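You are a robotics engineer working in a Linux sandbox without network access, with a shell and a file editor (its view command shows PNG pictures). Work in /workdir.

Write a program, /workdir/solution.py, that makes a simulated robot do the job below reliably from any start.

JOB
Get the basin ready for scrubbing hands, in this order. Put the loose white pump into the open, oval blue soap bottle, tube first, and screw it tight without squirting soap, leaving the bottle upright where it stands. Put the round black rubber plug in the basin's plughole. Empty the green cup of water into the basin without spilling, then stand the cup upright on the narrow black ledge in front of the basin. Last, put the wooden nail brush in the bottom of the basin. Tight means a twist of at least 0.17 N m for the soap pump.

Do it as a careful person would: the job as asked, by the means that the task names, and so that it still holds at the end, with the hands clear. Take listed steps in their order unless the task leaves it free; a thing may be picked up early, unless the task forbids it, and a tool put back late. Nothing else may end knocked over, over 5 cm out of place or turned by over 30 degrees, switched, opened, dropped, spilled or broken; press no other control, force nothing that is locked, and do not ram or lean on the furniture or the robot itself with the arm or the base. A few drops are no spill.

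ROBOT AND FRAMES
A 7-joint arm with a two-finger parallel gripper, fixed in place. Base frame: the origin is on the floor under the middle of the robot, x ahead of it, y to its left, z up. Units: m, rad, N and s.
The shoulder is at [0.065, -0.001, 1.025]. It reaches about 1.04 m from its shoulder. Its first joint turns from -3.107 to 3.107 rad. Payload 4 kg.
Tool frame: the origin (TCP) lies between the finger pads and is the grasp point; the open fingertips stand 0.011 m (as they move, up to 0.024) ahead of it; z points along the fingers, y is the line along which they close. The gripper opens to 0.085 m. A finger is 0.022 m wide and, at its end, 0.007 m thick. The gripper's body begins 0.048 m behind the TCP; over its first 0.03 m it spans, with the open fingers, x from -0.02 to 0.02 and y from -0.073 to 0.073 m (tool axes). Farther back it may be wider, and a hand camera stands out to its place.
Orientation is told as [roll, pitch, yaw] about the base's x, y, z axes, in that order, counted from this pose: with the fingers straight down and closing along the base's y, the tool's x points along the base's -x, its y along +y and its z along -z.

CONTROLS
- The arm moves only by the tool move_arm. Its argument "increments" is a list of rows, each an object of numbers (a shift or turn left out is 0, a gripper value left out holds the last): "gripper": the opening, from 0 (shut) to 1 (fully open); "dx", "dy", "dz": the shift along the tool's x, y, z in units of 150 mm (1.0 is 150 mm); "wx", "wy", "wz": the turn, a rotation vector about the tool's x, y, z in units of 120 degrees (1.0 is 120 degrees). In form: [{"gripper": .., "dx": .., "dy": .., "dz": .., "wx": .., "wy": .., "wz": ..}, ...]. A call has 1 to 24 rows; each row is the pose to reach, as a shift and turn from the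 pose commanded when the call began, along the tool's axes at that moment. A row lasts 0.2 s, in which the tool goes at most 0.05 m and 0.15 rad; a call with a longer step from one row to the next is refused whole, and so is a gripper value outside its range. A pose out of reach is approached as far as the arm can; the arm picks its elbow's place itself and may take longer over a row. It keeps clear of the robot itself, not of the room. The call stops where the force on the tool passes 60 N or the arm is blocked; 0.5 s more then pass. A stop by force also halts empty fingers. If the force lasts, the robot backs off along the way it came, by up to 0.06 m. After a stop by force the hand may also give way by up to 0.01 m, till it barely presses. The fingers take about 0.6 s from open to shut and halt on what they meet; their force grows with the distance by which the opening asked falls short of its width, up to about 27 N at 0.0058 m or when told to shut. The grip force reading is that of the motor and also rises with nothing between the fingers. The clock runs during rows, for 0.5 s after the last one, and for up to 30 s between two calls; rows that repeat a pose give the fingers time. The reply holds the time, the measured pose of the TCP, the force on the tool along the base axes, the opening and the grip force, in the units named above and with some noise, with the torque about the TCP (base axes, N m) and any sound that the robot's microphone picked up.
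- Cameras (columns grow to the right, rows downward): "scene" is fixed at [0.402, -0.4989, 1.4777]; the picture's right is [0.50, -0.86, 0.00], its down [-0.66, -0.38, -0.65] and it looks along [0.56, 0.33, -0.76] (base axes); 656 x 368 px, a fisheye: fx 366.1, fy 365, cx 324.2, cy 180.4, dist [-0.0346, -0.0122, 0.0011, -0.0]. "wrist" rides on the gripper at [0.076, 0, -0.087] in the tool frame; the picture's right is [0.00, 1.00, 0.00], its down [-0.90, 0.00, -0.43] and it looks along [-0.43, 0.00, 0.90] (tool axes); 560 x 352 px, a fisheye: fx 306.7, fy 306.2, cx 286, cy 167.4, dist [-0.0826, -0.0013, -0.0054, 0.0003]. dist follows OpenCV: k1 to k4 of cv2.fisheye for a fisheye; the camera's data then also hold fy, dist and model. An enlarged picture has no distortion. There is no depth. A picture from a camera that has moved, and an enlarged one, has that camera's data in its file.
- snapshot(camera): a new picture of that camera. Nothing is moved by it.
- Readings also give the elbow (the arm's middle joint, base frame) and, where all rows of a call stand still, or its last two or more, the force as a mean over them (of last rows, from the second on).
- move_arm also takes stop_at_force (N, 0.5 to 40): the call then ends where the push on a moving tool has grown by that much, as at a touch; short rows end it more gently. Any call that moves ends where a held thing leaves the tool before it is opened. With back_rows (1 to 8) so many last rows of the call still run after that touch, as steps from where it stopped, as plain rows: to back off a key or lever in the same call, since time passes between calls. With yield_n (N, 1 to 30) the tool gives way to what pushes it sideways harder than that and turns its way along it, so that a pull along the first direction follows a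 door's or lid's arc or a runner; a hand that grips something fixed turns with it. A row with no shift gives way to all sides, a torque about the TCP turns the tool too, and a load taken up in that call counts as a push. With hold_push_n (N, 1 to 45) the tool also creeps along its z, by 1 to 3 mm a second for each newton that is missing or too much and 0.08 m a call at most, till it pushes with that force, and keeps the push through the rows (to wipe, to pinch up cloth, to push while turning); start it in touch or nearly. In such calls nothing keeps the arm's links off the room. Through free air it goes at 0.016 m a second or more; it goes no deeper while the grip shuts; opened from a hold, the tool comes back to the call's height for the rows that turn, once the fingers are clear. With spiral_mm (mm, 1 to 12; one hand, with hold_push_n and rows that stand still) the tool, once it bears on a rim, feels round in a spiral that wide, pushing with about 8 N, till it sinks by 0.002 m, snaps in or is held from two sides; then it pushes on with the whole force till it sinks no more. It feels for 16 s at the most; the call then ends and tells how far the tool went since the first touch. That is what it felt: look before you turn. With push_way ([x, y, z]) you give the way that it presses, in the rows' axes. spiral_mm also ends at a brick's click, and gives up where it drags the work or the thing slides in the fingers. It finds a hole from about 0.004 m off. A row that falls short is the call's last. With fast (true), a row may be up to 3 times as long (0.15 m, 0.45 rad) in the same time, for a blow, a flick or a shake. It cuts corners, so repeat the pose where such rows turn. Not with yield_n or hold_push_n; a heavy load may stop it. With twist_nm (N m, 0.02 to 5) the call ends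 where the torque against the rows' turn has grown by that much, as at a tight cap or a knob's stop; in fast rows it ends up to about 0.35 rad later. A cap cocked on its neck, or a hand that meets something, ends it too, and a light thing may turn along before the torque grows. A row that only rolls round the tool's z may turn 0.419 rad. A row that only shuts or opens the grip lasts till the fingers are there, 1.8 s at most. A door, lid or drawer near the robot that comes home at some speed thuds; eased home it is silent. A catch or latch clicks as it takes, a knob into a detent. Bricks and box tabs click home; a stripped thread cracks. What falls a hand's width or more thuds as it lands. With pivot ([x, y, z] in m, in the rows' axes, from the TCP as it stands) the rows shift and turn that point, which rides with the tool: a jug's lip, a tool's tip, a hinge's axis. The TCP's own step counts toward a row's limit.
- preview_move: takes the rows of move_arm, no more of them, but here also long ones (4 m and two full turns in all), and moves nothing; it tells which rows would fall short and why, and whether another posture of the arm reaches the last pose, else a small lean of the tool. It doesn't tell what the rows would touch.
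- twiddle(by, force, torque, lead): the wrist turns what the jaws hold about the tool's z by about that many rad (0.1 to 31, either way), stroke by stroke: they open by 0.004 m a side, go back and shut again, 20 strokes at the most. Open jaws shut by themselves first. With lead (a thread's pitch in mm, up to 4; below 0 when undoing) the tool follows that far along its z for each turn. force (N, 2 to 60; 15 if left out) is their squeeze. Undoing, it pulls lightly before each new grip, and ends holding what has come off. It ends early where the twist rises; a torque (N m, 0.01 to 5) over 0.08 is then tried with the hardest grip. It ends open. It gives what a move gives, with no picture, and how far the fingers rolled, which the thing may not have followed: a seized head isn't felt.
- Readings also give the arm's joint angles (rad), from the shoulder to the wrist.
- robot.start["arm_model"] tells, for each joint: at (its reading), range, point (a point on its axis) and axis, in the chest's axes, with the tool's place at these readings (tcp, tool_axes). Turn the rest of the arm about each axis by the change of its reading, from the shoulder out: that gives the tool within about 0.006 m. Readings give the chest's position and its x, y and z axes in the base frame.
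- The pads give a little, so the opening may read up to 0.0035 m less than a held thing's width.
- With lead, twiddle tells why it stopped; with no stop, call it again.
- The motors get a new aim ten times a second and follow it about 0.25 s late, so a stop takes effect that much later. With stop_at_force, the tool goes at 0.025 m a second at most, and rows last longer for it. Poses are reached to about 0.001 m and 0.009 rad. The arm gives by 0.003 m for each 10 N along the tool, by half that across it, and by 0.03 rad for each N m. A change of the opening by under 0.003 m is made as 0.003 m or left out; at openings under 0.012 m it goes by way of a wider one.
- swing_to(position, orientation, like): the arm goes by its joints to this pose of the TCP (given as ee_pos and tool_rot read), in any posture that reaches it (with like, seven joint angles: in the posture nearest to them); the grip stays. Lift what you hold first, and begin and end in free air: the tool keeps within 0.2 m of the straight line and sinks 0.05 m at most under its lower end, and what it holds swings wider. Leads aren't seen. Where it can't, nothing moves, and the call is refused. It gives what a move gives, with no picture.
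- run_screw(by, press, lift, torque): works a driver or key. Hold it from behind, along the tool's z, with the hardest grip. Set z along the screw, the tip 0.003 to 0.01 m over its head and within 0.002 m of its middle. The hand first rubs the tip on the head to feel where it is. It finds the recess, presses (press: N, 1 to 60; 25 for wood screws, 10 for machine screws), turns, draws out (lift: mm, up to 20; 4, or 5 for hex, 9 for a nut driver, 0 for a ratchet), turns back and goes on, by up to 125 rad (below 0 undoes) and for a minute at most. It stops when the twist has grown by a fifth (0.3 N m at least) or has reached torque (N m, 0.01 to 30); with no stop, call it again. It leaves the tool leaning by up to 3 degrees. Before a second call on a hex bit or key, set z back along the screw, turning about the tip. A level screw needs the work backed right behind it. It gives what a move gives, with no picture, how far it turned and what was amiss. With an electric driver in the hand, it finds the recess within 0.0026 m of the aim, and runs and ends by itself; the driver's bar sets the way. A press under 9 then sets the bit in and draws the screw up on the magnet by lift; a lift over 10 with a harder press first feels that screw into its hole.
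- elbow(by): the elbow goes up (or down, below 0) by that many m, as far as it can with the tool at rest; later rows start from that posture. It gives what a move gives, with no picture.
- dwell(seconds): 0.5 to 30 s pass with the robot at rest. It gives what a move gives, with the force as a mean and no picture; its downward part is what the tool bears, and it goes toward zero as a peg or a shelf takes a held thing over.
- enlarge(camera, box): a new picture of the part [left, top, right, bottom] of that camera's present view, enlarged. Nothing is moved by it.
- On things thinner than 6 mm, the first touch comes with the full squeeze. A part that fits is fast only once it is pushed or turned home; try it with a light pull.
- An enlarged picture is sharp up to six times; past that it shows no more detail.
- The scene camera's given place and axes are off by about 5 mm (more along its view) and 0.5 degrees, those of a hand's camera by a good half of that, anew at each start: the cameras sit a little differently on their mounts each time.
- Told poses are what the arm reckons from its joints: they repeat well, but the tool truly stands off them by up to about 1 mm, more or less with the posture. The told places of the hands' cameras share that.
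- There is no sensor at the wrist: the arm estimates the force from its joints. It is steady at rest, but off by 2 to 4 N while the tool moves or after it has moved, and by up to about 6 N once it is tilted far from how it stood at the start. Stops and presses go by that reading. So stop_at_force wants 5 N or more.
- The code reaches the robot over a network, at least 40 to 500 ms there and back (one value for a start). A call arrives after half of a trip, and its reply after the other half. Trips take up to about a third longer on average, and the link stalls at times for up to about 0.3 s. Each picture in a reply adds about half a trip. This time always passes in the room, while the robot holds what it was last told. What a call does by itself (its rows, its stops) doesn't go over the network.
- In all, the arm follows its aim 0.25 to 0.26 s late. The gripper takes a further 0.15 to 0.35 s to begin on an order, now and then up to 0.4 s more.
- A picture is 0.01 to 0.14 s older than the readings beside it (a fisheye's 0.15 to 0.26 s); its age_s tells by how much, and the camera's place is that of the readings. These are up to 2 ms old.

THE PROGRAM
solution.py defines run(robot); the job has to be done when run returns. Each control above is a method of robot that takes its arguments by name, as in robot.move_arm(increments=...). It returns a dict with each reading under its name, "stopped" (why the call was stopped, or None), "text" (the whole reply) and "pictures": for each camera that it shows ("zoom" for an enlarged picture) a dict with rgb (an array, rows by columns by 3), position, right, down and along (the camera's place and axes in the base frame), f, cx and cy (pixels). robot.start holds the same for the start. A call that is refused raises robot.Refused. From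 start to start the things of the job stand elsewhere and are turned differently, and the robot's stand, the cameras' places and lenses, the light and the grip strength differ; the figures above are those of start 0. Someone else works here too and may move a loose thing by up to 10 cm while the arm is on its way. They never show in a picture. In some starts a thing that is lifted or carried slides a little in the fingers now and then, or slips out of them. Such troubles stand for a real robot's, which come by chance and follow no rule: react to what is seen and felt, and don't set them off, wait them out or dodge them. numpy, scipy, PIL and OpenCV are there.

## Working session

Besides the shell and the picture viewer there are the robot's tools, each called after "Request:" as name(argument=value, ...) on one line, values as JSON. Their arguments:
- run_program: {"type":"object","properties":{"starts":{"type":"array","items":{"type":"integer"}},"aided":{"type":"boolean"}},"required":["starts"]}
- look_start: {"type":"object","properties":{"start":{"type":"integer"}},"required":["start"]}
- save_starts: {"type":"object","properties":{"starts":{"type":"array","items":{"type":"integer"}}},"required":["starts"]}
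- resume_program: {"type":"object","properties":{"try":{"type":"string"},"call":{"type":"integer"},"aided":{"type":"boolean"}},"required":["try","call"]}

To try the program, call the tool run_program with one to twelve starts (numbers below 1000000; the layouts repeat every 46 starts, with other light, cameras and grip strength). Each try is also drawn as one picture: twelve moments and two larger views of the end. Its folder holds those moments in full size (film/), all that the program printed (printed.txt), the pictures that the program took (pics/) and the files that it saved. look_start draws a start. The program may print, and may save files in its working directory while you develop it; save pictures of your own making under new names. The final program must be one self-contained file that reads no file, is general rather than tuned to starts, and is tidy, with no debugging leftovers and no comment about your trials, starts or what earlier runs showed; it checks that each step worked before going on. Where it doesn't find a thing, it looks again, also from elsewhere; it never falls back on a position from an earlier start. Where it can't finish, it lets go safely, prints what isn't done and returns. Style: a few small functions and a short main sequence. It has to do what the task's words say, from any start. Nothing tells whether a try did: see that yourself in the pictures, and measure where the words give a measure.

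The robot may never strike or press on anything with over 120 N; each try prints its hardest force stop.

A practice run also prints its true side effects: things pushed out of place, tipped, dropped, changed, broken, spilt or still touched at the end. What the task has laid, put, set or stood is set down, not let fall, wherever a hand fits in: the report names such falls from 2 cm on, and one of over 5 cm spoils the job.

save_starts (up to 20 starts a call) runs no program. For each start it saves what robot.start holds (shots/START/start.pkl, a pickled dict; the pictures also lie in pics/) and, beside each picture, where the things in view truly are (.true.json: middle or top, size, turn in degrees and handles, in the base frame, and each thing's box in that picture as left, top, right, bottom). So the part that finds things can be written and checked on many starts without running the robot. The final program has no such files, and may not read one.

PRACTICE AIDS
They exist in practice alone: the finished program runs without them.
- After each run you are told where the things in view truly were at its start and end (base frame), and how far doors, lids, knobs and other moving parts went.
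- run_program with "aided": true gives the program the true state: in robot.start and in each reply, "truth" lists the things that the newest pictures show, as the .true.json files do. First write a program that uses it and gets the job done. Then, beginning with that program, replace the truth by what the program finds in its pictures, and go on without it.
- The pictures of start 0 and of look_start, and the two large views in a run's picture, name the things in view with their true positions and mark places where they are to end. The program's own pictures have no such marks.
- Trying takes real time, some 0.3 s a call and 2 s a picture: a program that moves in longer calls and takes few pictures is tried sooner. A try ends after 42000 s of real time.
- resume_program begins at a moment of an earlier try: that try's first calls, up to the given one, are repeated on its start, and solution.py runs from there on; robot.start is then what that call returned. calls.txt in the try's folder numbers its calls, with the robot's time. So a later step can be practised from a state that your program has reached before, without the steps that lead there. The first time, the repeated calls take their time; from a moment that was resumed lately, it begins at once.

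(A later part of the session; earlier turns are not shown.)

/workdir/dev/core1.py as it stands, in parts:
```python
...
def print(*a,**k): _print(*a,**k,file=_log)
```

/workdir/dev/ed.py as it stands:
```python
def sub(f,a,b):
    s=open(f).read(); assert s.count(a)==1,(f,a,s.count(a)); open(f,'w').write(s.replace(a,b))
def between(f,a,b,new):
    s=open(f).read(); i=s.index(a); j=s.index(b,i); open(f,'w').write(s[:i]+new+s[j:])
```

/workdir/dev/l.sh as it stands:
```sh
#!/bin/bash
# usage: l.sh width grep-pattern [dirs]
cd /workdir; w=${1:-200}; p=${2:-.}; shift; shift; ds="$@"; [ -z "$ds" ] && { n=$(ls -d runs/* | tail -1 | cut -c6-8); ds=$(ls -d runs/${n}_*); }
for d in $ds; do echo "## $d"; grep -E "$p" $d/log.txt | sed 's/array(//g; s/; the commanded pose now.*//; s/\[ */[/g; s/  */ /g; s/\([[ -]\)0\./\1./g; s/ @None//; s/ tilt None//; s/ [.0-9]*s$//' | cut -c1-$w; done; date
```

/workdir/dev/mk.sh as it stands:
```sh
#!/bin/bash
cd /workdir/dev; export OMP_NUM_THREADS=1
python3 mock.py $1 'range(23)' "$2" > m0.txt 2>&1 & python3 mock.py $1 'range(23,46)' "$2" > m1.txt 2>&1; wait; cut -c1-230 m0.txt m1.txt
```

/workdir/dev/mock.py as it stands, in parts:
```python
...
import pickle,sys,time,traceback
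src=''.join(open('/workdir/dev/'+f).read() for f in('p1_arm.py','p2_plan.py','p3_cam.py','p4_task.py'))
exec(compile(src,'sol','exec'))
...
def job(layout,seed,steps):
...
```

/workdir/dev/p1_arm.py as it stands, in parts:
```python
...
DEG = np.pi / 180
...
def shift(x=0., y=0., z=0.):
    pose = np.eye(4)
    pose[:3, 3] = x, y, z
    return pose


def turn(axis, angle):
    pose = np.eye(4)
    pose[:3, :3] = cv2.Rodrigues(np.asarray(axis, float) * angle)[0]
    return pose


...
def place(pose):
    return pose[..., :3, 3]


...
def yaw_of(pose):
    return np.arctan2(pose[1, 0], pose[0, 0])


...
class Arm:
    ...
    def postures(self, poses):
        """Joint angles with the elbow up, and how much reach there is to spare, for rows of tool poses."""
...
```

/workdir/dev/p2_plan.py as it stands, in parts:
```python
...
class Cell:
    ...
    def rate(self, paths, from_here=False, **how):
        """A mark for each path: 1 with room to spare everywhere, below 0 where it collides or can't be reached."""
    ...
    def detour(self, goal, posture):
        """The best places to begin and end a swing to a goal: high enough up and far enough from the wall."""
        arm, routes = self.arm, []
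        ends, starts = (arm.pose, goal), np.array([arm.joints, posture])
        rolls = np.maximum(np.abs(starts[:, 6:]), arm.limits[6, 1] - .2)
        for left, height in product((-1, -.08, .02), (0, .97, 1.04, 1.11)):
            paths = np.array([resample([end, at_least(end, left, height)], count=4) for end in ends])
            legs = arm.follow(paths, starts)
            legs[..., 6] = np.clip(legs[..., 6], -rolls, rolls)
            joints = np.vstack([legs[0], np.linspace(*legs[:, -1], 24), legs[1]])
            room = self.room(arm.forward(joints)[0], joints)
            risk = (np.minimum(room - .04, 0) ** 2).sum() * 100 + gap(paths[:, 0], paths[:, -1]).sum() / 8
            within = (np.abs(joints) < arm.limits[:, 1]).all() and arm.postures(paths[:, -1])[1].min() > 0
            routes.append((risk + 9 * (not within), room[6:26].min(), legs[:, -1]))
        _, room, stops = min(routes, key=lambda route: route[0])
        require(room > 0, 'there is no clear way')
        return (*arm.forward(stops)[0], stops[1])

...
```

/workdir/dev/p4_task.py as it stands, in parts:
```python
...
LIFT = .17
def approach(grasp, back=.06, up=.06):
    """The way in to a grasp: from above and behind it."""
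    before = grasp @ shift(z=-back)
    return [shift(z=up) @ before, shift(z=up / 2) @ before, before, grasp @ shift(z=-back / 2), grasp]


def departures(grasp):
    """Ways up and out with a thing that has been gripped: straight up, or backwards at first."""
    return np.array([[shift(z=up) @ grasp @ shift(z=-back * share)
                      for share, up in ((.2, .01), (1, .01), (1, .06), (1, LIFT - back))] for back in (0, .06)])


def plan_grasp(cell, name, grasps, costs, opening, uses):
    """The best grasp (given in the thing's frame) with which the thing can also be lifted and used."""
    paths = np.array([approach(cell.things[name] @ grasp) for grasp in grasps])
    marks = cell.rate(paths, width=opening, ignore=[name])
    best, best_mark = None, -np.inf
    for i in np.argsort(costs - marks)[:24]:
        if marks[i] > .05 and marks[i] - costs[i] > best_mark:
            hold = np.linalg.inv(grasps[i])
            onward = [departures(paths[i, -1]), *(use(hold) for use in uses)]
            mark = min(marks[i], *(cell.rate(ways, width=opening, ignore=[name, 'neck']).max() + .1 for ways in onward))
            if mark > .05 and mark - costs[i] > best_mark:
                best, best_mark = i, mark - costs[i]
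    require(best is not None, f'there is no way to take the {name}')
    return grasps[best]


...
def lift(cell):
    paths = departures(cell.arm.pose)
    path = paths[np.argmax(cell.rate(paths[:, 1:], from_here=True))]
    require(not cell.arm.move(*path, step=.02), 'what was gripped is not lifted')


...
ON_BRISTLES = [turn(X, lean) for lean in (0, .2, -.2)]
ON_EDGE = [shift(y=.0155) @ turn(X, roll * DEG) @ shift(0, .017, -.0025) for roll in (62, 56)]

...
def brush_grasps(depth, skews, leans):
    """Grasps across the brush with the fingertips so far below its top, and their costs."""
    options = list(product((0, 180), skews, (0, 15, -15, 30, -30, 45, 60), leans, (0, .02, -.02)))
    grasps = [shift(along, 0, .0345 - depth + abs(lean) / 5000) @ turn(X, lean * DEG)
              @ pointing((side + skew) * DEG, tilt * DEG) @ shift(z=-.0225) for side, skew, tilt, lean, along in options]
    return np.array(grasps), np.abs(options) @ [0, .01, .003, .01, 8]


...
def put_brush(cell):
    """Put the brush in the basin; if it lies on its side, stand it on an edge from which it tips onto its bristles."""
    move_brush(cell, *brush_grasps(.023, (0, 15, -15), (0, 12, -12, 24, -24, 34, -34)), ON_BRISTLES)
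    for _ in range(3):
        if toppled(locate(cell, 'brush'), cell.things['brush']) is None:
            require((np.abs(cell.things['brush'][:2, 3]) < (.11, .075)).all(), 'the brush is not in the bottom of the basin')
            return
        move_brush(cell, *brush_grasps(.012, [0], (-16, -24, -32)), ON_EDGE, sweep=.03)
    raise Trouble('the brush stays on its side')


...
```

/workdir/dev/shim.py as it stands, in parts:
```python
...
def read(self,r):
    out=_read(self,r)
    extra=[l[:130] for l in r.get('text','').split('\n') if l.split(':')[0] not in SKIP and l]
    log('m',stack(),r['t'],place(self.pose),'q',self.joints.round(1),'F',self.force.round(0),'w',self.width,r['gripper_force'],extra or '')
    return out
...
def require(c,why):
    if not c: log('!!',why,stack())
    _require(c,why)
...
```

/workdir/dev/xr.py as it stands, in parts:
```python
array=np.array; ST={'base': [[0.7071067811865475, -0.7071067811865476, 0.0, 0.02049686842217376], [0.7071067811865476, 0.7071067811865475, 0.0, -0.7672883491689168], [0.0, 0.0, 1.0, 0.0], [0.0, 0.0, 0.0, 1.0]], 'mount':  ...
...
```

```bash
cd /workdir/dev && ./l.sh 150 '^  H|^m (grip|press<set_down|move_brush|grip<take)[<a-z_]*move_b|^m move_b|FAIL|Error|^  f look|!!' | head -50
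```

```text
## runs/044_start200
 f look_at<locate<take<move_b brush .43 [-.1618 -.3032] 77 off 4.3 err [-.6 -.4] 0 z .762 tilt 90
m grip<take<move_brush<put_b 615.8 [-.1455 -.3065 .8988] q [1.1 .5 . 1.8 -.3 .8 -.4] F [-1. -. 1.] w .0521 .1 
m grip<take<move_brush<put_b 625.1 [-.1578 -.3036 .7794] q [1.1 .7 -.1 1.9 -.3 .5 -.3] F [-1. . 3.] w .0339 25.3 
 H brush in tool [.3 -.1 . ] world [-.1 .3 -. ] tilt 78 expected 0 @ None None
 H brush in tool [.1 .2 .3] world [.1 .1 -.3] tilt 66 expected 12 @ None None
m press<set_down<move_brush< 634.8 [.0737 -.0351 .8187] q [.6 1. -. 1. -.5 1.1 -. ] F [-2. 2. 7.] w .0339 25.9 
m press<set_down<move_brush< 636.2 [.0737 -.0361 .819 ] q [.6 1. -. 1. -.5 1.1 -. ] F [-2. 1. 1.] w .0339 25.7 
 H brush in tool [.6 -.1 -1.1] world [.5 .4 1.1] tilt 66 expected 12 @ None None
m grip<let_go<move_brush<put 637.7 [.0737 -.0361 .8203] q [.6 1. -. 1. -.5 1.1 -. ] F [-3. . 2.] w .0521 .3 
 f look_at<locate<put_brush brush .53 [.0608 -.031 ] 65 off 2.1 err [-1.4 -1.2] -1 z .799 tilt 93
 f look_at<locate<take<move_b brush .52 [.0614 -.0298] 66 off 1.4 err [-.8 -. ] 0 z .799 tilt 93
m grip<take<move_brush<put_b 657.8 [.0324 -.04 .9434] q [1. 1. -. .7 .4 1.4 2.5] F [-. -1. 1.] w .0521 .0 
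m grip<take<move_brush<put_b 659.0 [.0324 -.04 .9436] q [1. 1. -. .7 .4 1.4 2.5] F [-. -. 1.] w .0521 .0 
 f look_at<locate<take<move_b brush .51 [.0607 -.03 ] 65 off .6 err [-1.5 -.3] -1 z .799 tilt 93
m grip<take<move_brush<put_b 674.5 [.0317 -.04 .9436] q [1. 1. . .7 .4 1.4 -.6] F [1. . 1.] w .0521 .0 
m grip<take<move_brush<put_b 683.8 [.0527 -.0323 .8281] q [1. 1.1 . .9 .4 1.2 -.7] F [-1. 1. 2.] w .0353 25.8 
 H brush in tool [1.8 -.1 -.6] world [.3 1.6 1. ] tilt 94 expected 0 @ None None
 H brush in tool [1.6 1.1 -.8] world [2. .6 .2] tilt 39 expected 56 @ None None
m press<set_down<move_brush< 696.1 [.0681 -.0388 .8241] q [.4 .9 -.2 1.5 -1. .6 .6] F [-2. 2. 5.] w .0353 25.9 
m press<set_down<move_brush< 697.6 [.069 -.0401 .8249] q [.4 .9 -.2 1.5 -1. .6 .6] F [-3. 2. 1.] w .0353 26.0 
 H brush in tool [.8 .3 . ] world [.7 .6 -.1] tilt 40 expected 56 @ None None
m grip<move_brush<put_brush 699.0 [.0687 -.0397 .8257] q [.4 .9 -.2 1.5 -1. .6 .6] F [-3. 1. 1.] w .044 .0 
 H brush in tool [-1. -1.5 3.7] world [-3.3 1.5 -1.9] tilt 53 expected 56 @ None None
m move_brush<put_brush 701.0 [.0957 -.0522 .8257] q [.4 .9 -.2 1.5 -1. .6 .6] F [-4. 2. 1.] w .044 .1 
 H brush in tool [-2.3 -10.4 16.6] world [-16.1 9.8 -5.9] tilt 3 expected 56 @ None None
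m grip<let_go<move_brush<put 702.0 [.0959 -.0521 .8254] q [.4 .9 -.2 1.5 -1. .6 .6] F [-3. 1. 1.] w .044 .0 
 f look_at<locate<put_brush brush .84 [.0602 -.0289] 63 off 23.1 err [-2. -.5] 0 z .798 tilt 3
 f look_at<locate<put_brush brush .86 [.0601 -.0291] 63 off .3 err [-2.2 -.8] 0 z .798 tilt 3
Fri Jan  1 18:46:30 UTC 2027
```

```bash
cd /workdir/dev && python3 - <<'E'
from ed import *
between('p4_task.py',"    for i in np.argsort(costs - marks)[:24]:","    require(best is not None","""    for rank, i in enumerate(np.argsort(costs - marks)):
        if marks[i] > 0 and marks[i] - costs[i] > best_mark and (rank < 24 or best is None):
            hold = np.linalg.inv(grasps[i])
            onward = [departures(paths[i, -1]), *(use(hold) for use in uses)]
            mark = min(marks[i], *(cell.rate(ways, width=opening, ignore=[name, 'neck']).max() + .1 for ways in onward))
            if mark > 0 and mark - costs[i] > best_mark:
                best, best_mark = i, mark - costs[i]
""")
sub('p4_task.py',"leans, (0, .02, -.02)))","leans, (0, .02, -.02, .034, -.034)))")
E
cat > t44.py <<'E'
import sys; A=sys.argv[1:]; sys.argv=sys.argv[:1]
exec(open('mock.py').read().split("if __name__")[0])
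_pg=plan_grasp
def plan_grasp(cell,name,grasps,costs,opening,uses):
    t0=time.time()
    try: g=_pg(cell,name,grasps,costs,opening,uses); print('  ok',name,place(cell.things[name])[:2],'%.1fs'%(time.time()-t0),place(g)); return g
    except Trouble:
        paths=np.array([approach(cell.things[name]@g) for g in grasps]); marks=cell.rate(paths,width=opening,ignore=[name])
        print('  FAIL',name,place(cell.things[name])[:2],'%.0f'%(yaw_of(cell.things[name])/DEG),'best approach',np.sort(marks)[-3:],{k:place(v)[:2] for k,v in cell.things.items() if k in('cup','bottle')},'%.1fs'%(time.time()-t0)); raise
for a in A:
    l,s,st=a.split(','); print(a); print(job(int(l),int(s),list(map(int,st)))[0])
E
python3 t44.py 4,1,3 4,2,5 26,3,5 41,3,5 11,100,5 14,100,5 4,101,5 22,101,5 26,100,5 | cut -c1-260
```

```text
4,1,3
  FAIL plug [ 0.276 -0.186] 170 best approach [-0.433 -0.419 -0.404] {'bottle': array([ 0.013, -0.25 ]), 'cup': array([ 0.292, -0.16 ])} 0.1s
['put_plug FAIL there is no way to take the plug [plan_grasp<plan_grasp<take<take<put_plug] [0.28, -0.19, 169]']
4,2,5
  ok brush [-0.049 -0.216] 0.5s [ 0.045 -0.003  0.031]
[]
26,3,5
  ok brush [-0.059 -0.231] 0.5s [-0.011  0.008  0.034]
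[]
41,3,5
  ok brush [-0.214 -0.149] 0.5s [ 0.011 -0.013  0.033]
['put_brush ROOM -0.007 reach<travel<bring<move_brush']
11,100,5
  ok brush [-0.141 -0.221] 0.5s [-0.006  0.     0.033]
  FAIL brush [-0.066  0.015] 70 best approach [-0.393 -0.218 -0.213] {'cup': array([ 0.19 , -0.245]), 'bottle': array([ 0.013, -0.25 ])} 0.1s
['put_brush FAIL there is no way to take the brush [plan_grasp<plan_grasp<take<take<move_brush<put_brush] [-0.14, -0.22, 109]']
14,100,5
  ok brush [-0.194 -0.189] 1.2s [ 0.015 -0.001  0.03 ]
  ok brush [0.066 0.015] 0.1s [0.006 0.012 0.047]
[]
4,101,5
  ok brush [-0.143 -0.232] 0.5s [ 0.    -0.005  0.036]
  ok brush [ 0.045 -0.052] 0.1s [0.023 0.005 0.044]
[]
22,101,5
  ok brush [-0.151 -0.189] 0.7s [ 0.006 -0.01   0.036]
['put_brush FAIL there is no clear way [detour<travel<bring<move_brush<put_brush] [-0.15, -0.19, 154]', 'put_brush ROOM -0.038 lift<move_brush<put_brush', 'J3 1.3 lift<move_brush<put_brush']
26,100,5
  ok brush [-0.193 -0.223] 0.6s [-0.006 -0.003  0.035]
  FAIL brush [-0.07  -0.006] 90 best approach [-0.043 -0.042 -0.042] {'cup': array([ 0.19 , -0.245]), 'bottle': array([ 0.013, -0.25 ])} 0.1s
['put_brush FAIL there is no way to take the brush [plan_grasp<plan_grasp<take<take<move_brush<put_brush] [-0.19, -0.22, 108]']
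```

```bash
cd /workdir/dev && python3 - <<'E'
from ed import *
sub('p4_task.py',"[0], (-16, -24, -32))","[0], (-8, -16, -24, -32))")
sub('p4_task.py',"for roll in (62, 56)]","for roll in (60, 52)]")
E
python3 t44.py 11,100,5 26,100,5 | cut -c1-200; python3 mock.py 5 '[22]' '[101]' -v | tail -14 | cut -c1-130;  python3 mock.py 345 '[13]' '[0]' -v | tail -24 | head -16| cut -c1-130
```

```text
11,100,5
  ok brush [-0.141 -0.221] 0.5s [-0.006  0.     0.033]
  ok brush [-0.066  0.015] 0.2s [-0.02   0.003  0.046]
['put_brush ROOM -0.002 move_brush<put_brush']
26,100,5
  ok brush [-0.193 -0.223] 0.5s [-0.006 -0.003  0.035]
  ok brush [-0.07  -0.006] 0.1s [-0.006  0.003  0.046]
['put_brush ROOM -0.002 move_brush<put_brush']
    reach<travel<go_over<look_at [-0.124 -0.205  0.937] [ 0.8  0.4 -0.2  1.8 -0.4  0.6  1.1]
    grip<go_over<look_at<locate<take<take [-0.124 -0.205  0.937] [ 0.8  0.4 -0.2  1.8 -0.4  0.6  1.1]
    reach<travel<take<take [-0.08  -0.205  0.97 ] [ 0.7  0.4 -0.2  1.8 -0.4  0.8  1.2]
    swing<travel<take<take<move_brush<put_br [-0.08  -0.232  0.97 ] [ 1.   0.2 -0.3  2.1  0.6  0.4 -0.1]
    reach<travel<take<take [-0.148 -0.232  0.891] [ 1.4  0.4 -0.   2.1  1.1  0.3 -0.7]
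    grip<take<take<move_brush<put_brush [-0.148 -0.232  0.891] [ 1.4  0.4 -0.   2.1  1.1  0.3 -0.7]
    take<take<move_brush [-0.148 -0.232  0.831] [ 1.6  0.6  0.2  2.2  1.9  0.2 -1.6]
    take<take<move_brush [-0.149 -0.216  0.805] [ 1.4  0.6  0.1  2.2  2.1  0.3 -1.7]
    take<take<move_brush [-0.15  -0.201  0.78 ] [ 1.4  0.7 -0.   2.1  2.2  0.3 -1.8]
    grip<take<take<move_brush<put_brush [-0.15  -0.201  0.78 ] [ 1.4  0.7 -0.   2.1  2.2  0.3 -1.8]
    lift<move_brush<put_brush [-0.15  -0.201  0.95 ] [ 2.2  0.6  1.3  2.   2.3 -0.5 -1.9]
     [-0.005 -0.12   1.111] [ 1.   0.2  0.   1.6  0.1  0.8 -0.2]
22 101 put_brush FAIL there is no clear way [detour<travel<bring<move_brush<put_brush] [-0.15, -0.19, 154] | put_brush ROOM -0.038
1 of 1 time 18
    grip<go_over<survey [ 0.17  -0.272  1.083] [ 0.7 -0.1  0.1  1.9 -0.1  1.1  0.2]
    swing<travel<go_over<look_at<locate<take [-0.08  -0.213  0.937] [ 1.   0.3 -0.   2.  -0.6  0.6  1.3]
    reach<travel<go_over<look_at [-0.193 -0.213  0.937] [ 1.3  0.4 -0.   1.9 -0.4  0.5  0.9]
    grip<go_over<look_at<locate<take<take [-0.193 -0.213  0.937] [ 1.3  0.4 -0.   1.9 -0.4  0.5  0.9]
    reach<travel<take<take [-0.08  -0.213  0.97 ] [ 1.   0.2 -0.   2.  -0.5  0.7  1.2]
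    swing<travel<take<take<move_brush<put_br [-0.08  -0.232  0.97 ] [ 0.7  0.2 -0.   2.3 -1.6  0.7 -2.9]
    reach<travel<take<take [-0.167 -0.232  0.874] [ 1.   0.6 -0.1  2.4 -2.4  0.7 -2.7]
    grip<take<take<move_brush<put_brush [-0.167 -0.232  0.874] [ 1.   0.6 -0.1  2.4 -2.4  0.7 -2.7]
    take<take<move_brush [-0.167 -0.232  0.814] [ 1.1  0.8 -0.   2.4 -2.5  0.9 -2.5]
    take<take<move_brush [-0.186 -0.219  0.794] [ 1.1  0.8 -0.   2.4 -2.5  0.9 -2.5]
    take<take<move_brush [-0.206 -0.207  0.775] [ 1.1  0.9 -0.   2.3 -2.6  0.9 -2.5]
    grip<take<take<move_brush<put_brush [-0.206 -0.207  0.775] [ 1.1  0.9 -0.   2.3 -2.6  0.9 -2.5]
    lift<move_brush<put_brush [-0.167 -0.232  0.924] [ 0.9  0.4 -0.2  2.4 -2.2  0.5 -2.9]
    reach<travel<bring<move_brush [ 0.02  -0.232  1.11 ] [-0.4  1.2 -2.2  2.  -2.2 -1.1 -1.7]
    swing<travel<bring<move_brush<put_brush [ 0.02  -0.022  1.11 ] [ 1.   0.3 -0.2  1.6  0.8  0.7 -0.8]
    reach<travel<bring<move_brush [-0.07  -0.022  0.962] [ 1.3  0.5  0.   1.8  1.3  0.5 -1.5]
```

```bash
cd /workdir/dev && python3 - <<'E'
from ed import *
between('p4_task.py','def departures(grasp):','\n\n\ndef plan_grasp','''def departures(grasp):
    """Ways up and out with a thing that has been gripped: straight up or backwards at first, and with a tilt."""
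    here, turned_as = shift(*place(grasp)), shift(*-place(grasp)) @ grasp
    return np.array([[shift(z=up) @ here @ turn(X, tilt * up) @ turned_as @ shift(z=-back * min(1, up / .02))
                      for up in np.array([.03, .15, .4, .6, .8, 1]) * (LIFT - back)]
                     for tilt in (0, 2.5, -2.5) for back in (0, .06)])''')
sub('p4_task.py',"path = paths[np.argmax(cell.rate(paths[:, 1:], from_here=True))]","path = paths[np.argmax(cell.rate(paths[:, 1:], from_here=True).clip(max=.6))]")
sub('p2_plan.py',"            routes.append((risk + 9 * (not within)","            risk += 10 * np.maximum(.3 - legs[..., 5], 0).max()  # a straight wrist makes the elbow swing out\n            routes.append((risk + 9 * (not within)")
E
./mk.sh 5 '[0,1,2,3,4,5]' | cut -c1-200
```

```text
10 0 put_brush FAIL there is no clear way [detour<travel<take<take<move_brush<put_brush] [-0.23, -0.22, 163]
13 0 J3 -2.2 reach<travel<bring<move_brush
14 0 put_brush FAIL there is no clear way [choose<bring<move_brush<put_brush] [-0.22, -0.19, -27]
6 1 put_brush ROOM -0.003 reach<travel<bring<move_brush
10 1 put_brush ROOM -0.007 reach<travel<bring<move_brush
1 2 put_brush ROOM -0.006 reach<travel<bring<move_brush
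6 2 put_brush ROOM -0.012 reach<travel<bring<move_brush
13 2 put_brush ROOM -0.002 lift<move_brush<put_brush
0 3 put_brush ROOM -0.012 reach<travel<bring<move_brush
7 3 put_brush ROOM -0.002 reach<travel<go_over<look_at
3 4 put_brush ROOM -0.006 reach<travel<bring<move_brush
15 4 put_brush ROOM -0.008 reach<travel<take<take
14 5 put_brush ROOM -0.005 reach<travel<go_over<look_at
17 5 put_brush ROOM -0.005 reach<travel<go_over<look_at
18 5 put_brush ROOM -0.014 reach<travel<take<take
15 of 138 time 33
23 3 put_brush ROOM -0.003 reach<travel<bring<move_brush
39 3 put_brush FAIL there is no clear way [detour<travel<bring<move_brush<put_brush] [-0.16, -0.2, -14]
41 3 put_brush ROOM -0.007 reach<travel<bring<move_brush
42 3 put_brush ROOM -0.007 reach<travel<take<take
31 4 put_brush ROOM -0.003 reach<travel<bring<move_brush
5 of 138 time 33
```

```bash
cd /workdir/dev && cat > t45.py <<'E'
import sys; A=sys.argv[1:]; sys.argv=sys.argv[:1]
exec(open('mock.py').read().split("if __name__")[0])
_pg=plan_grasp
def plan_grasp(cell,name,grasps,costs,opening,uses):
    options=list(product((0,180),(0,15,-15),(0,15,-15,30,-30,45,60),(0,12,-12,24,-24,34,-34),(0,.02,-.02,.034,-.034)))
    paths=np.array([approach(cell.things[name]@g) for g in grasps]); marks=cell.rate(paths,width=opening,ignore=[name]); print((marks>0).sum(),'feasible')
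    for i in np.argsort(costs-marks)[:7]:
        hold=np.linalg.inv(grasps[i]); print('  ',options[i],'cost %.2f mark %.2f'%(costs[i],marks[i]),'dep %.2f use %.2f'%tuple(cell.rate(w,width=opening,ignore=[name]).max() for w in(departures(paths[i,-1]),uses[0](hold))),cell.arm.postures(paths[i,:1])[0][0].round(1))
    g=_pg(cell,name,grasps,costs,opening,uses); print('  chosen',options[np.argmin(np.abs(grasps-g).sum((1,2)))]); return g
for a in A:
    l,s=a.split(','); print(a); print(job(int(l),int(s),[5])[0])
E
python3 t45.py 10,0 14,0 13,0 39,3| cut -c1-200
```

```text
10,0
121 feasible
   (180, -15, -30, -24, 0) cost 0.48 mark 0.63 dep 0.21 use 0.59 [1.6 0.5 0.  2.3 2.6 0.4 0.9]
   (180, 0, -30, -34, 0) cost 0.43 mark 0.55 dep 0.42 use 0.69 [1.6 0.5 0.  2.3 2.7 0.4 1.2]
   (0, -15, 45, 12, 0) cost 0.41 mark 0.51 dep 0.53 use 0.37 [ 1.   0.6  0.   2.1 -1.5  0.6  2.1]
   (0, -15, 45, 0, 0) cost 0.29 mark 0.34 dep 0.26 use 0.39 [ 1.1  0.5  0.   2.2 -2.1  0.5  2.7]
   (0, 0, 45, -24, 0) cost 0.38 mark 0.42 dep 0.44 use 0.54 [ 1.2  0.6  0.   2.4 -2.5  0.7 -2.7]
   (180, -15, -15, 0, -0.02) cost 0.35 mark 0.36 dep 0.33 use 0.85 [ 1.3  0.5  0.   1.7 -0.2  0.7 -2.5]
   (0, 0, 45, 0, 0) cost 0.14 mark 0.14 dep 0.23 use 0.53 [ 1.   0.6  0.   2.1 -1.5  0.7  2.4]
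  chosen (180, 0, -30, -34, 0)
['put_brush FAIL there is no clear way [detour<travel<take<take<move_brush<put_brush] [-0.23, -0.22, 163]']
14,0
59 feasible
   (0, 0, -30, 34, 0) cost 0.43 mark 0.49 dep -0.42 use 0.69 [1.7 0.5 0.  2.3 2.2 0.5 1.4]
   (0, 0, -30, 24, 0) cost 0.33 mark 0.39 dep -0.87 use 0.74 [1.6 0.4 0.  2.2 2.2 0.2 1.4]
   (0, -15, -30, 24, 0) cost 0.48 mark 0.54 dep -0.57 use 0.59 [1.7 0.5 0.  2.3 2.1 0.5 1.2]
   (0, 0, -30, 24, 0.02) cost 0.49 mark 0.40 dep -0.61 use 0.78 [1.6 0.4 0.  2.3 2.4 0.2 1.3]
   (0, 0, -30, 24, -0.02) cost 0.49 mark 0.37 dep -0.85 use 0.71 [1.6 0.5 0.  2.2 2.1 0.2 1.5]
   (0, -15, -30, 12, 0) cost 0.36 mark 0.20 dep -0.51 use 0.63 [1.5 0.4 0.  2.2 2.  0.1 1.3]
   (180, 0, 30, 24, 0.02) cost 0.49 mark 0.32 dep -0.61 use 0.78 [ 1.6  0.4  0.   2.3  2.4  0.2 -1.9]
  chosen (180, 0, 60, 12, 0)
['put_brush FAIL there is no clear way [choose<bring<move_brush<put_brush] [-0.22, -0.19, -27]']
13,0
70 feasible
   (180, 0, -30, -24, 0) cost 0.33 mark 0.34 dep -0.11 use 0.74 [ 1.4  0.4  0.   2.3 -2.7  0.2  0.4]
   (0, 0, 30, -24, 0) cost 0.33 mark 0.34 dep -0.11 use 0.49 [ 1.4  0.4  0.   2.3 -2.7  0.2 -2.8]
   (0, 0, 45, -24, 0) cost 0.38 mark 0.29 dep 0.29 use 0.64 [ 1.1  0.5  0.   2.4 -2.4  0.7 -2.7]
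   (0, 0, 30, -24, -0.02) cost 0.49 mark 0.40 dep -0.09 use 0.78 [ 1.3  0.4  0.   2.3 -2.6  0.3 -2.8]
   (180, 0, -30, -24, -0.02) cost 0.49 mark 0.35 dep -0.09 use 0.78 [ 1.3  0.4  0.   2.3 -2.6  0.3  0.4]
   (180, -15, -30, -12, 0) cost 0.36 mark 0.21 dep -0.35 use 0.63 [ 1.4  0.4  0.   2.2 -2.1  0.2 -0.5]
   (0, -15, 30, -12, 0) cost 0.36 mark 0.21 dep -0.35 use 0.66 [ 1.4  0.4  0.   2.2 -2.1  0.2  2.6]
  chosen (0, 0, 45, -24, 0)
['J3 -2.2 reach<travel<bring<move_brush']
39,3
77 feasible
   (180, -15, 30, 24, 0) cost 0.48 mark 0.63 dep 0.21 use 0.85 [ 1.1  0.5  0.   2.3 -2.7  0.4 -2.8]
   (180, 0, 30, 34, 0) cost 0.43 mark 0.56 dep 0.35 use 0.51 [ 1.1  0.5  0.   2.3 -2.7  0.4 -2.4]
   (0, -15, -15, 34, 0) cost 0.54 mark 0.57 dep 0.42 use 0.87 [1.4 0.5 0.  2.2 2.1 0.3 1.7]
   (180, -15, 15, 34, 0) cost 0.54 mark 0.57 dep 0.42 use 0.87 [ 1.4  0.5  0.   2.2  2.1  0.3 -1.5]
   (180, 0, 30, 34, -0.02) cost 0.59 mark 0.56 dep 0.31 use 0.53 [ 1.1  0.5  0.   2.3 -2.8  0.4 -2.4]
   (0, 0, 0, 34, 0.02) cost 0.50 mark 0.46 dep 0.67 use 1.00 [1.5 0.5 0.  1.9 1.  0.6 2.9]
   (0, 0, -15, 34, 0) cost 0.39 mark 0.33 dep 0.52 use 1.00 [1.3 0.4 0.  2.1 1.8 0.2 2.2]
  chosen (180, 0, 30, 34, 0)
['put_brush FAIL there is no clear way [detour<travel<bring<move_brush<put_brush] [-0.16, -0.2, -14]']
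```

```bash
cd /workdir/dev && wc -l p1_arm.py p2_plan.py p3_cam.py p4_task.py shim.py mock.py && cat p1_arm.py
```

```text
  218 p1_arm.py
  154 p2_plan.py
  289 p3_cam.py
  434 p4_task.py
   85 shim.py
  119 mock.py
 1299 total
"""Get a basin ready: screw the pump into the soap bottle, plug the basin, empty the cup, put the brush in.

Poses are 4 x 4 matrices in the basin's frame: the origin is on the floor under the basin's middle,
x runs to the right along the basin, y towards the wall with the tap, z up.
"""
from collections import namedtuple
from contextlib import suppress
from itertools import product

import cv2
import numpy as np
from scipy.spatial.transform import Rotation, Slerp

X, Y, Z = np.eye(3)
DEG = np.pi / 180
FINGERS_DOWN = np.diag([-1., 1., -1., 1.])
OPEN = .085


class Trouble(Exception):
    """A step did not come out as it should."""


def require(condition, complaint):
    if not condition:
        raise Trouble(complaint)


# ---------------------------------------------------------------- geometry

def shift(x=0., y=0., z=0.):
    pose = np.eye(4)
    pose[:3, 3] = x, y, z
    return pose


def turn(axis, angle):
    pose = np.eye(4)
    pose[:3, :3] = cv2.Rodrigues(np.asarray(axis, float) * angle)[0]
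    return pose


def frame(x, y, z, origin):
    return np.vstack([np.column_stack([x, y, z, origin]), [0, 0, 0, 1]])


def place(pose):
    return pose[..., :3, 3]


def carry(pose, points):
    """Points given in the frame of a pose, as seen from outside it."""
    return points @ np.swapaxes(pose[..., :3, :3], -1, -2) + place(pose)[..., None, :]


def yaw_of(pose):
    return np.arctan2(pose[1, 0], pose[0, 0])


def gap(a, b):
    return np.linalg.norm(place(a) - place(b), axis=-1)


def angle_between(a, b):
    return Rotation.from_matrix(a[:3, :3].T @ b[:3, :3]).magnitude()


def at_least(pose, x=-np.inf, z=-np.inf):
    return shift(max(0, x - pose[0, 3]), 0, max(0, z - pose[2, 3])) @ pose


def wrap(angle, period=2 * np.pi):
    return (angle + period / 2) % period - period / 2


def headings(step):
    return np.arange(0, 360, step) * DEG


def pointing(heading, tilt, lean=0.):
    """The tool tilted from straight down towards a heading, camera on top, and leant sideways."""
    return turn(Z, heading) @ turn(X, lean) @ turn(Y, np.pi - tilt) @ turn(Z, np.pi)


def resample(poses, step=.04, spin=.13, count=None):
    """Evenly spaced poses along a path, without its first."""
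    poses = np.array(poses)
    turns = Rotation.from_matrix(poses[:, :3, :3])
    effort = np.maximum(gap(poses[1:], poses[:-1]) / step, (turns[1:] * turns[:-1].inv()).magnitude() / spin)
    marks = np.r_[0, np.cumsum(effort + 1e-6)]
    stops = np.linspace(0, marks[-1], (count or int(marks[-1]) + 1) + 1)[1:]
    path = np.tile(np.eye(4), (len(stops), 1, 1))
    path[:, :3, :3] = Slerp(marks, turns)(stops).as_matrix()
    path[:, :3, 3] = np.transpose([np.interp(stops, marks, axis) for axis in place(poses).T])
    return path


# ---------------------------------------------------------------- the arm

class Arm:
    """The robot's controls, readings and kinematics in a frame of one's choice."""

    UPPER_ARM, FOREARM, HAND = .42, .314, .31

    def __init__(self, robot):
        self.robot, self.reply = robot, robot.start
        self.base, self.mount = np.eye(4), np.eye(4)
        self.set_frame(np.eye(4))

    def set_frame(self, origin):
        """Go on in the frame that has this pose in the present one."""
        start, model = self.robot.start, self.robot.start['arm_model']
        self.base, self.missed = np.linalg.inv(origin) @ self.base, []
        chest = self.base @ frame(*start['chest axes'], start['chest position'])
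        self.zero, self.limits = np.array(model['at']), np.array(model['range'])
        self.pivots = carry(chest, np.array(model['point']))
        self.shafts = np.array(model['axis']) @ chest[:3, :3].T
        self.shafts /= np.linalg.norm(self.shafts, axis=1, keepdims=True)
        self.tool = chest @ frame(*model['tool_axes'], model['tcp'])
        self.read(self.reply)

    def read(self, reply):
        self.reply, self.joints, self.width = reply, np.array(reply['joint angles']), reply['gripper_width']
        roll, pitch, yaw = reply['tool_rot']
        self.pose = self.base @ shift(*reply['ee_pos']) @ turn(Z, yaw) @ turn(Y, pitch) @ turn(X, roll) @ FINGERS_DOWN
        self.force = self.base[:3, :3] @ reply['wrist_force']
        return reply['stopped']

    def forward(self, joints):
        """Tool poses, joint places and joint axes for rows of joint angles."""
        link = np.tile(np.eye(4), (len(joints), 1, 1))
        pivots, shafts = np.zeros((2, len(joints), 7, 3))
        for i in range(7):
            pivots[:, i], shafts[:, i] = link[:, :3] @ np.r_[self.pivots[i], 1], link[:, :3, :3] @ self.shafts[i]
            bend = Rotation.from_rotvec(np.outer(joints[:, i] - self.zero[i], self.shafts[i])).as_matrix()
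            link[:, :3, :3] = link[:, :3, :3] @ bend
            link[:, :3, 3] = pivots[:, i] - link[:, :3, :3] @ self.pivots[i]
        return link @ self.tool, pivots, shafts

    def postures(self, poses):
        """Joint angles with the elbow up, and how much reach there is to spare, for rows of tool poses."""
        wrist = (place(poses) - self.HAND * poses[:, :3, 2] - self.pivots[1]) @ self.base[:3, :3]
        upper, fore, far = self.UPPER_ARM, self.FOREARM, np.linalg.norm(wrist, axis=1)
        span = np.clip(far, .15, upper + fore - .001)
        joints = np.zeros((len(poses), 7))
        joints[:, 0] = np.arctan2(wrist[:, 1], wrist[:, 0])
        joints[:, 3] = np.arccos((span ** 2 - upper ** 2 - fore ** 2) / (2 * upper * fore))
        joints[:, 1] = np.arccos(wrist[:, 2] / far) - np.arcsin(fore * np.sin(joints[:, 3]) / span)
        rest = np.swapaxes(self.forward(joints)[0], 1, 2)[:, :3, :3] @ poses[:, :3, :3]
        joints[:, 4] = np.arctan2(rest[:, 1, 2], -rest[:, 0, 2])
        joints[:, 5] = np.arccos(np.clip(rest[:, 2, 2], -1, 1))
        joints[:, 6] = np.arctan2(rest[:, 2, 1], rest[:, 2, 0])
        return joints, upper + fore - far

    def follow(self, paths, joints):
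        """The joint angles along paths that begin near some: the arm makes each step by the least turn of its joints."""
        track = []
        for poses in np.swapaxes(paths, 0, 1):
            for share in (.4, .7, 1):
                tool, pivots, shafts = self.forward(joints)
                askew = Rotation.from_matrix(poses[:, :3, :3] @ np.swapaxes(tool[:, :3, :3], 1, 2)).as_rotvec()
                miss = share * np.c_[place(poses) - place(tool), askew][..., None]
                effect = np.concatenate([np.cross(shafts, place(tool)[:, None] - pivots), shafts], axis=2)
                step = effect @ np.linalg.solve(np.swapaxes(effect, 1, 2) @ effect + 1e-4 * np.eye(6), miss)
                joints = joints + step[..., 0]
            track.append(joints)
        return np.stack(track, axis=1)

    def send(self, poses, **options):
        """One call with a row for each pose; tells why it stopped, if it did."""
        rows = []
        for step in np.linalg.inv(self.pose) @ poses:
            values = np.r_[place(step) / .15, Rotation.from_matrix(step[:3, :3]).as_rotvec() / (120 * DEG)]
            rows.append(dict(zip(('dx', 'dy', 'dz', 'wx', 'wy', 'wz'), values.tolist())))
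        return self.read(self.robot.move_arm(increments=rows, **options))

    def move(self, *poses, step=.04, spin=.13, **options):
        """Go through poses, till something stops the arm."""
        path = resample([self.pose, *poses], step, spin)
        for part in np.array_split(path, -(-len(path) // 22)):
            stopped = self.send(part, **options)
            if stopped:
                return stopped
        return None

    def reach(self, pose, within=.001, **pace):
        """Go to a pose in free air and correct what it was missed by."""
        for _ in range(4):
            stopped = self.move(pose, **pace)
            if stopped or gap(self.pose, pose) < within:
                break
        require(not stopped, 'the arm was stopped on its way')
        if gap(self.pose, pose) > .005:
            self.missed.append(pose)
            raise Trouble('the arm cannot get to its place')

    def swing(self, pose, joints, halvings=3):
        """Go to a pose by the joints; a swing that is refused is split, and a short one made in a straight line."""
        goal = np.linalg.inv(self.base) @ pose
        angles = Rotation.from_matrix((goal @ FINGERS_DOWN)[:3, :3]).as_euler('xyz').tolist()
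        try:
            reply = self.robot.swing_to(position=place(goal).tolist(), orientation=angles, like=joints.tolist())
            require(not self.read(reply), 'the arm was stopped on its way')
        except self.robot.Refused:
            if halvings:
                halfway = (self.joints + joints) / 2
                self.swing(self.forward(halfway[None])[0][0], halfway, halvings - 1)
                self.swing(pose, joints, halvings - 1)
            else:
                self.reach(pose, within=.005)

    def press(self, force, rows=6, **options):
        """Stand still and push straight down; a force of 1 N takes an earlier push off again."""
        return self.send([self.pose] * rows, hold_push_n=force, push_way=(-self.pose[2, :3]).tolist(), **options)

    def grip(self, width):
        self.read(self.robot.move_arm(increments=[{'gripper': float(min(1, width / OPEN))}]))
        return self.width
```

```bash
cd /workdir/dev && cat p2_plan.py
```

```text
# ---------------------------------------------------------------- keeping clear

TOP, RIM, BASIN_FLOOR = .744, .873, .776
BASIN_HALF = np.array([.237, .175])
FURNITURE = [  # opposite corners of boxes
    ((-.9, -2, 0), (-.275, 1, 3)),  # wall on the left
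    ((-1, .225, 0), (.56, .9, 3)),  # wall behind the basin
    ((-.025, .075, .99), (.03, .23, 1.12)),  # tap
    ((-.28, .14, 1.22), (.56, .23, 2)),  # towel
    ((-.28, -.33, 1.16), (-.2, -.05, 1.37)),  # towel ring
    ((.585, -.27, 0), (1.5, .3, .91)),  # things at the back of the counter
    ((.66, -.56, 0), (1.5, .3, 1))]  # things farther along the counter
ROBOT = [  # upright cylinders in the base frame: middle, radius, half height
    ((.065, 0, .525), .07, .56),  # the arm's pedestal
    ((-.055, .155, .75), .025, .75),  # mast
    ((-.02, .15, 1.52), .05, .05)]  # head
BULK = {  # half length, half width, corner radius, height
    'bottle': (.041, .029, .028, .1), 'pump': (.076, .015, .01, .03), 'plug': (.024, .024, .024, .038),
    'cup': (.037, .037, .037, .1), 'brush': (.048, .018, .008, .034), 'neck': (.013, .013, .013, .122),
    'spout': (.036, .016, .012, .16)}


def box_distance(points, half, radius=0.):
    """Signed distance to a centred box whose upright edges are rounded."""
    beyond = np.abs(points) - half
    x, y, up = beyond[..., 0] + radius, beyond[..., 1] + radius, beyond[..., 2]
    side = np.hypot(np.maximum(x, 0), np.maximum(y, 0)) + np.minimum(np.maximum(x, y), 0) - radius
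    return np.hypot(np.maximum(side, 0), np.maximum(up, 0)) + np.minimum(np.maximum(side, up), 0)


def basin_distance(points):
    """Roughly the signed distance to the basin's shell."""
    flat, z = np.abs(points[..., :2]) / BASIN_HALF + 1e-9, points[..., 2]
    size = (flat ** 4).sum(-1) ** .25
    outside = (size - 1) / np.linalg.norm((flat / size[..., None]) ** 3 / BASIN_HALF, axis=-1)
    outer = outside + np.interp(z, [TOP, .775, .81, RIM], [.04, .02, .008, 0])
    inner = -outside - np.interp(z, [BASIN_FLOOR, .79, .82, RIM], [.09, .05, .025, .012])
    return np.hypot(np.maximum(np.maximum(outer, inner), 0), np.maximum(z - RIM, 0)) + np.minimum(
        np.maximum(np.maximum(outer, inner), z - RIM), 0)


def fingertip(width):
    """How far the fingertips stand ahead of the TCP."""
    return .024 - .013 * (width / OPEN) ** 2.5


def hand_balls(width):
    """The hand as balls: x, y, z in the tool's frame, and radius."""
    pad, tip = width / 2, fingertip(width)
    finger = [(.008, pad + .0035, tip - .003, .004), (.008, pad + .0035, tip - .022, .004),
              (.006, pad + .014, tip - .05, .013), (.006, pad * .6 + .032, -.055, .014),
              (.006, pad * .2 + .05, -.078, .014)]
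    body = [(0, .02, -.068, .021), (.08, .008, -.102, .023), (.055, .025, -.154, .024)]
    return np.array([(x * a, y * b, z, r) for x, y, z, r in finger for a in (-1, 1) for b in (-1, 1)]
                    + [(x, y * b, z, r) for x, y, z, r in body for b in (-1, 1)] + [(-.04, 0, -.103, .022)]
                    + [(0, 0, z, .044) for z in (-.11, -.15, -.19, -.23, -.27, -.31)])


def load_balls(name, hold):
    """A held thing as balls in the tool's frame."""
    length, width, _, height = BULK[name]
    radius = min(width, height / 2)
    centres = np.array([(x, 0, z) for x in np.linspace(radius - length, length - radius, 7)
                        for z in (radius, height - radius)])
    return np.c_[carry(hold, centres), np.full(len(centres), radius)]


class Cell:
    """The arm, where things are known to be, and what is in the hand."""

    def __init__(self, robot):
        self.arm = Arm(robot)
        self.things, self.bottle_yaws = {}, []
        self.load, self.source = np.zeros((0, 4)), None

    def clearance(self, points, ignore=()):
        distances = [basin_distance(points)]
        for low, high in np.array(FURNITURE):
            distances.append(box_distance(points - (low + high) / 2, (high - low) / 2))
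        for middle, radius, height in ROBOT:
            distances.append(box_distance(points - place(self.arm.base @ shift(*middle)), (radius, radius, height), radius))
        for name, pose in self.things.items():
            if name in BULK and name not in ignore:
                length, width, radius, height = BULK[name]
                local = (points - place(pose)) @ pose[:3, :3] - Z * height / 2
                distances.append(box_distance(local, (length, width, height / 2), radius))
        return np.min(distances, axis=0)

    def room(self, poses, joints, width=None, load=None, ignore=()):
        """How far hand, load and forearm are from everything else, for rows of poses."""
        arm = self.arm
        balls = np.vstack([hand_balls(arm.width if width is None else width), self.load if load is None else load])
        hand, radii, body = carry(poses, balls[:, :3]), balls[:, 3], balls[:, 2] < -.05
        pivots = arm.forward(joints)[1]
        return np.min([(self.clearance(hand, ignore) - radii).min(1),
                       (hand[..., 2] - radii - TOP)[:, body].min(1),
                       self.clearance(np.linspace(pivots[:, 3], pivots[:, 5], 5)).min(0) - .06], axis=0)

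    def rate(self, paths, from_here=False, **how):
        """A mark for each path: 1 with room to spare everywhere, below 0 where it collides or can't be reached."""
        arm, paths = self.arm, np.array(paths)
        poses = paths.reshape(-1, 4, 4)
        upright, spare = arm.postures(poses)
        starts = np.tile(arm.joints, (len(paths), 1)) if from_here else upright[::paths.shape[1]]
        joints = arm.follow(paths, starts).reshape(-1, 7)
        room = self.room(poses, joints, **how)
        slack = np.minimum(joints - arm.limits[:, 0], arm.limits[:, 1] - joints).min(1)
        unlike = [gap(poses, pose) * 5 + np.linalg.norm(poses - pose, axis=(1, 2)) / 2 for pose in arm.missed]
        marks = np.min([room / .025, slack / .35, (joints[:, 5] - .05) / .5, spare / .03, *unlike], axis=0)
        return marks.reshape(len(paths), -1).min(1).clip(max=1)

    def choose(self, paths, costs=0, **how):
        """The best of some paths, with an eye to their costs."""
        marks = self.rate(paths, **how)
        best = np.argmax(np.where(marks > .3, 9 + marks - costs, marks))
        require(marks[best] > .05, 'there is no clear way')
        return paths[best]

    def effort(self, poses):
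        """How far the joints have to turn to get to each pose."""
        return np.abs(self.arm.postures(np.array(poses))[0] - self.arm.joints).max(1)

    def detour(self, goal, posture):
        """The best places to begin and end a swing to a goal: high enough up and far enough from the wall."""
        arm, routes = self.arm, []
        ends, starts = (arm.pose, goal), np.array([arm.joints, posture])
        rolls = np.maximum(np.abs(starts[:, 6:]), arm.limits[6, 1] - .2)
        for left, height in product((-1, -.08, .02), (0, .97, 1.04, 1.11)):
            paths = np.array([resample([end, at_least(end, left, height)], count=4) for end in ends])
            legs = arm.follow(paths, starts)
            legs[..., 6] = np.clip(legs[..., 6], -rolls, rolls)
            joints = np.vstack([legs[0], np.linspace(*legs[:, -1], 24), legs[1]])
            room = self.room(arm.forward(joints)[0], joints)
            risk = (np.minimum(room - .04, 0) ** 2).sum() * 100 + gap(paths[:, 0], paths[:, -1]).sum() / 8
            within = (np.abs(joints) < arm.limits[:, 1]).all() and arm.postures(paths[:, -1])[1].min() > 0
            risk += 10 * np.maximum(.3 - legs[..., 5], 0).max()  # a straight wrist makes the elbow swing out
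            routes.append((risk + 9 * (not within), room[6:26].min(), legs[:, -1]))
        _, room, stops = min(routes, key=lambda route: route[0])
        require(room > 0, 'there is no clear way')
        return (*arm.forward(stops)[0], stops[1])

    def travel(self, goal):
        """Go to a pose: straight if that is clear and leaves the elbow up, else by way of the joints."""
        arm, straight = self.arm, resample([self.arm.pose, goal], count=16)[None]
        posture = arm.postures(goal[None])[0][0]
        if np.abs(arm.follow(straight, arm.joints[None])[0, -1] - posture).max() > .3 or self.rate(straight, True) < .6:
            begin, end, joints = self.detour(goal, posture)
            if gap(begin, arm.pose) > .005:
                arm.reach(begin, within=.005)
            arm.swing(end, joints)
        if gap(arm.pose, goal) > .005 or angle_between(arm.pose, goal) > .03:
            arm.reach(goal, within=.005)
```

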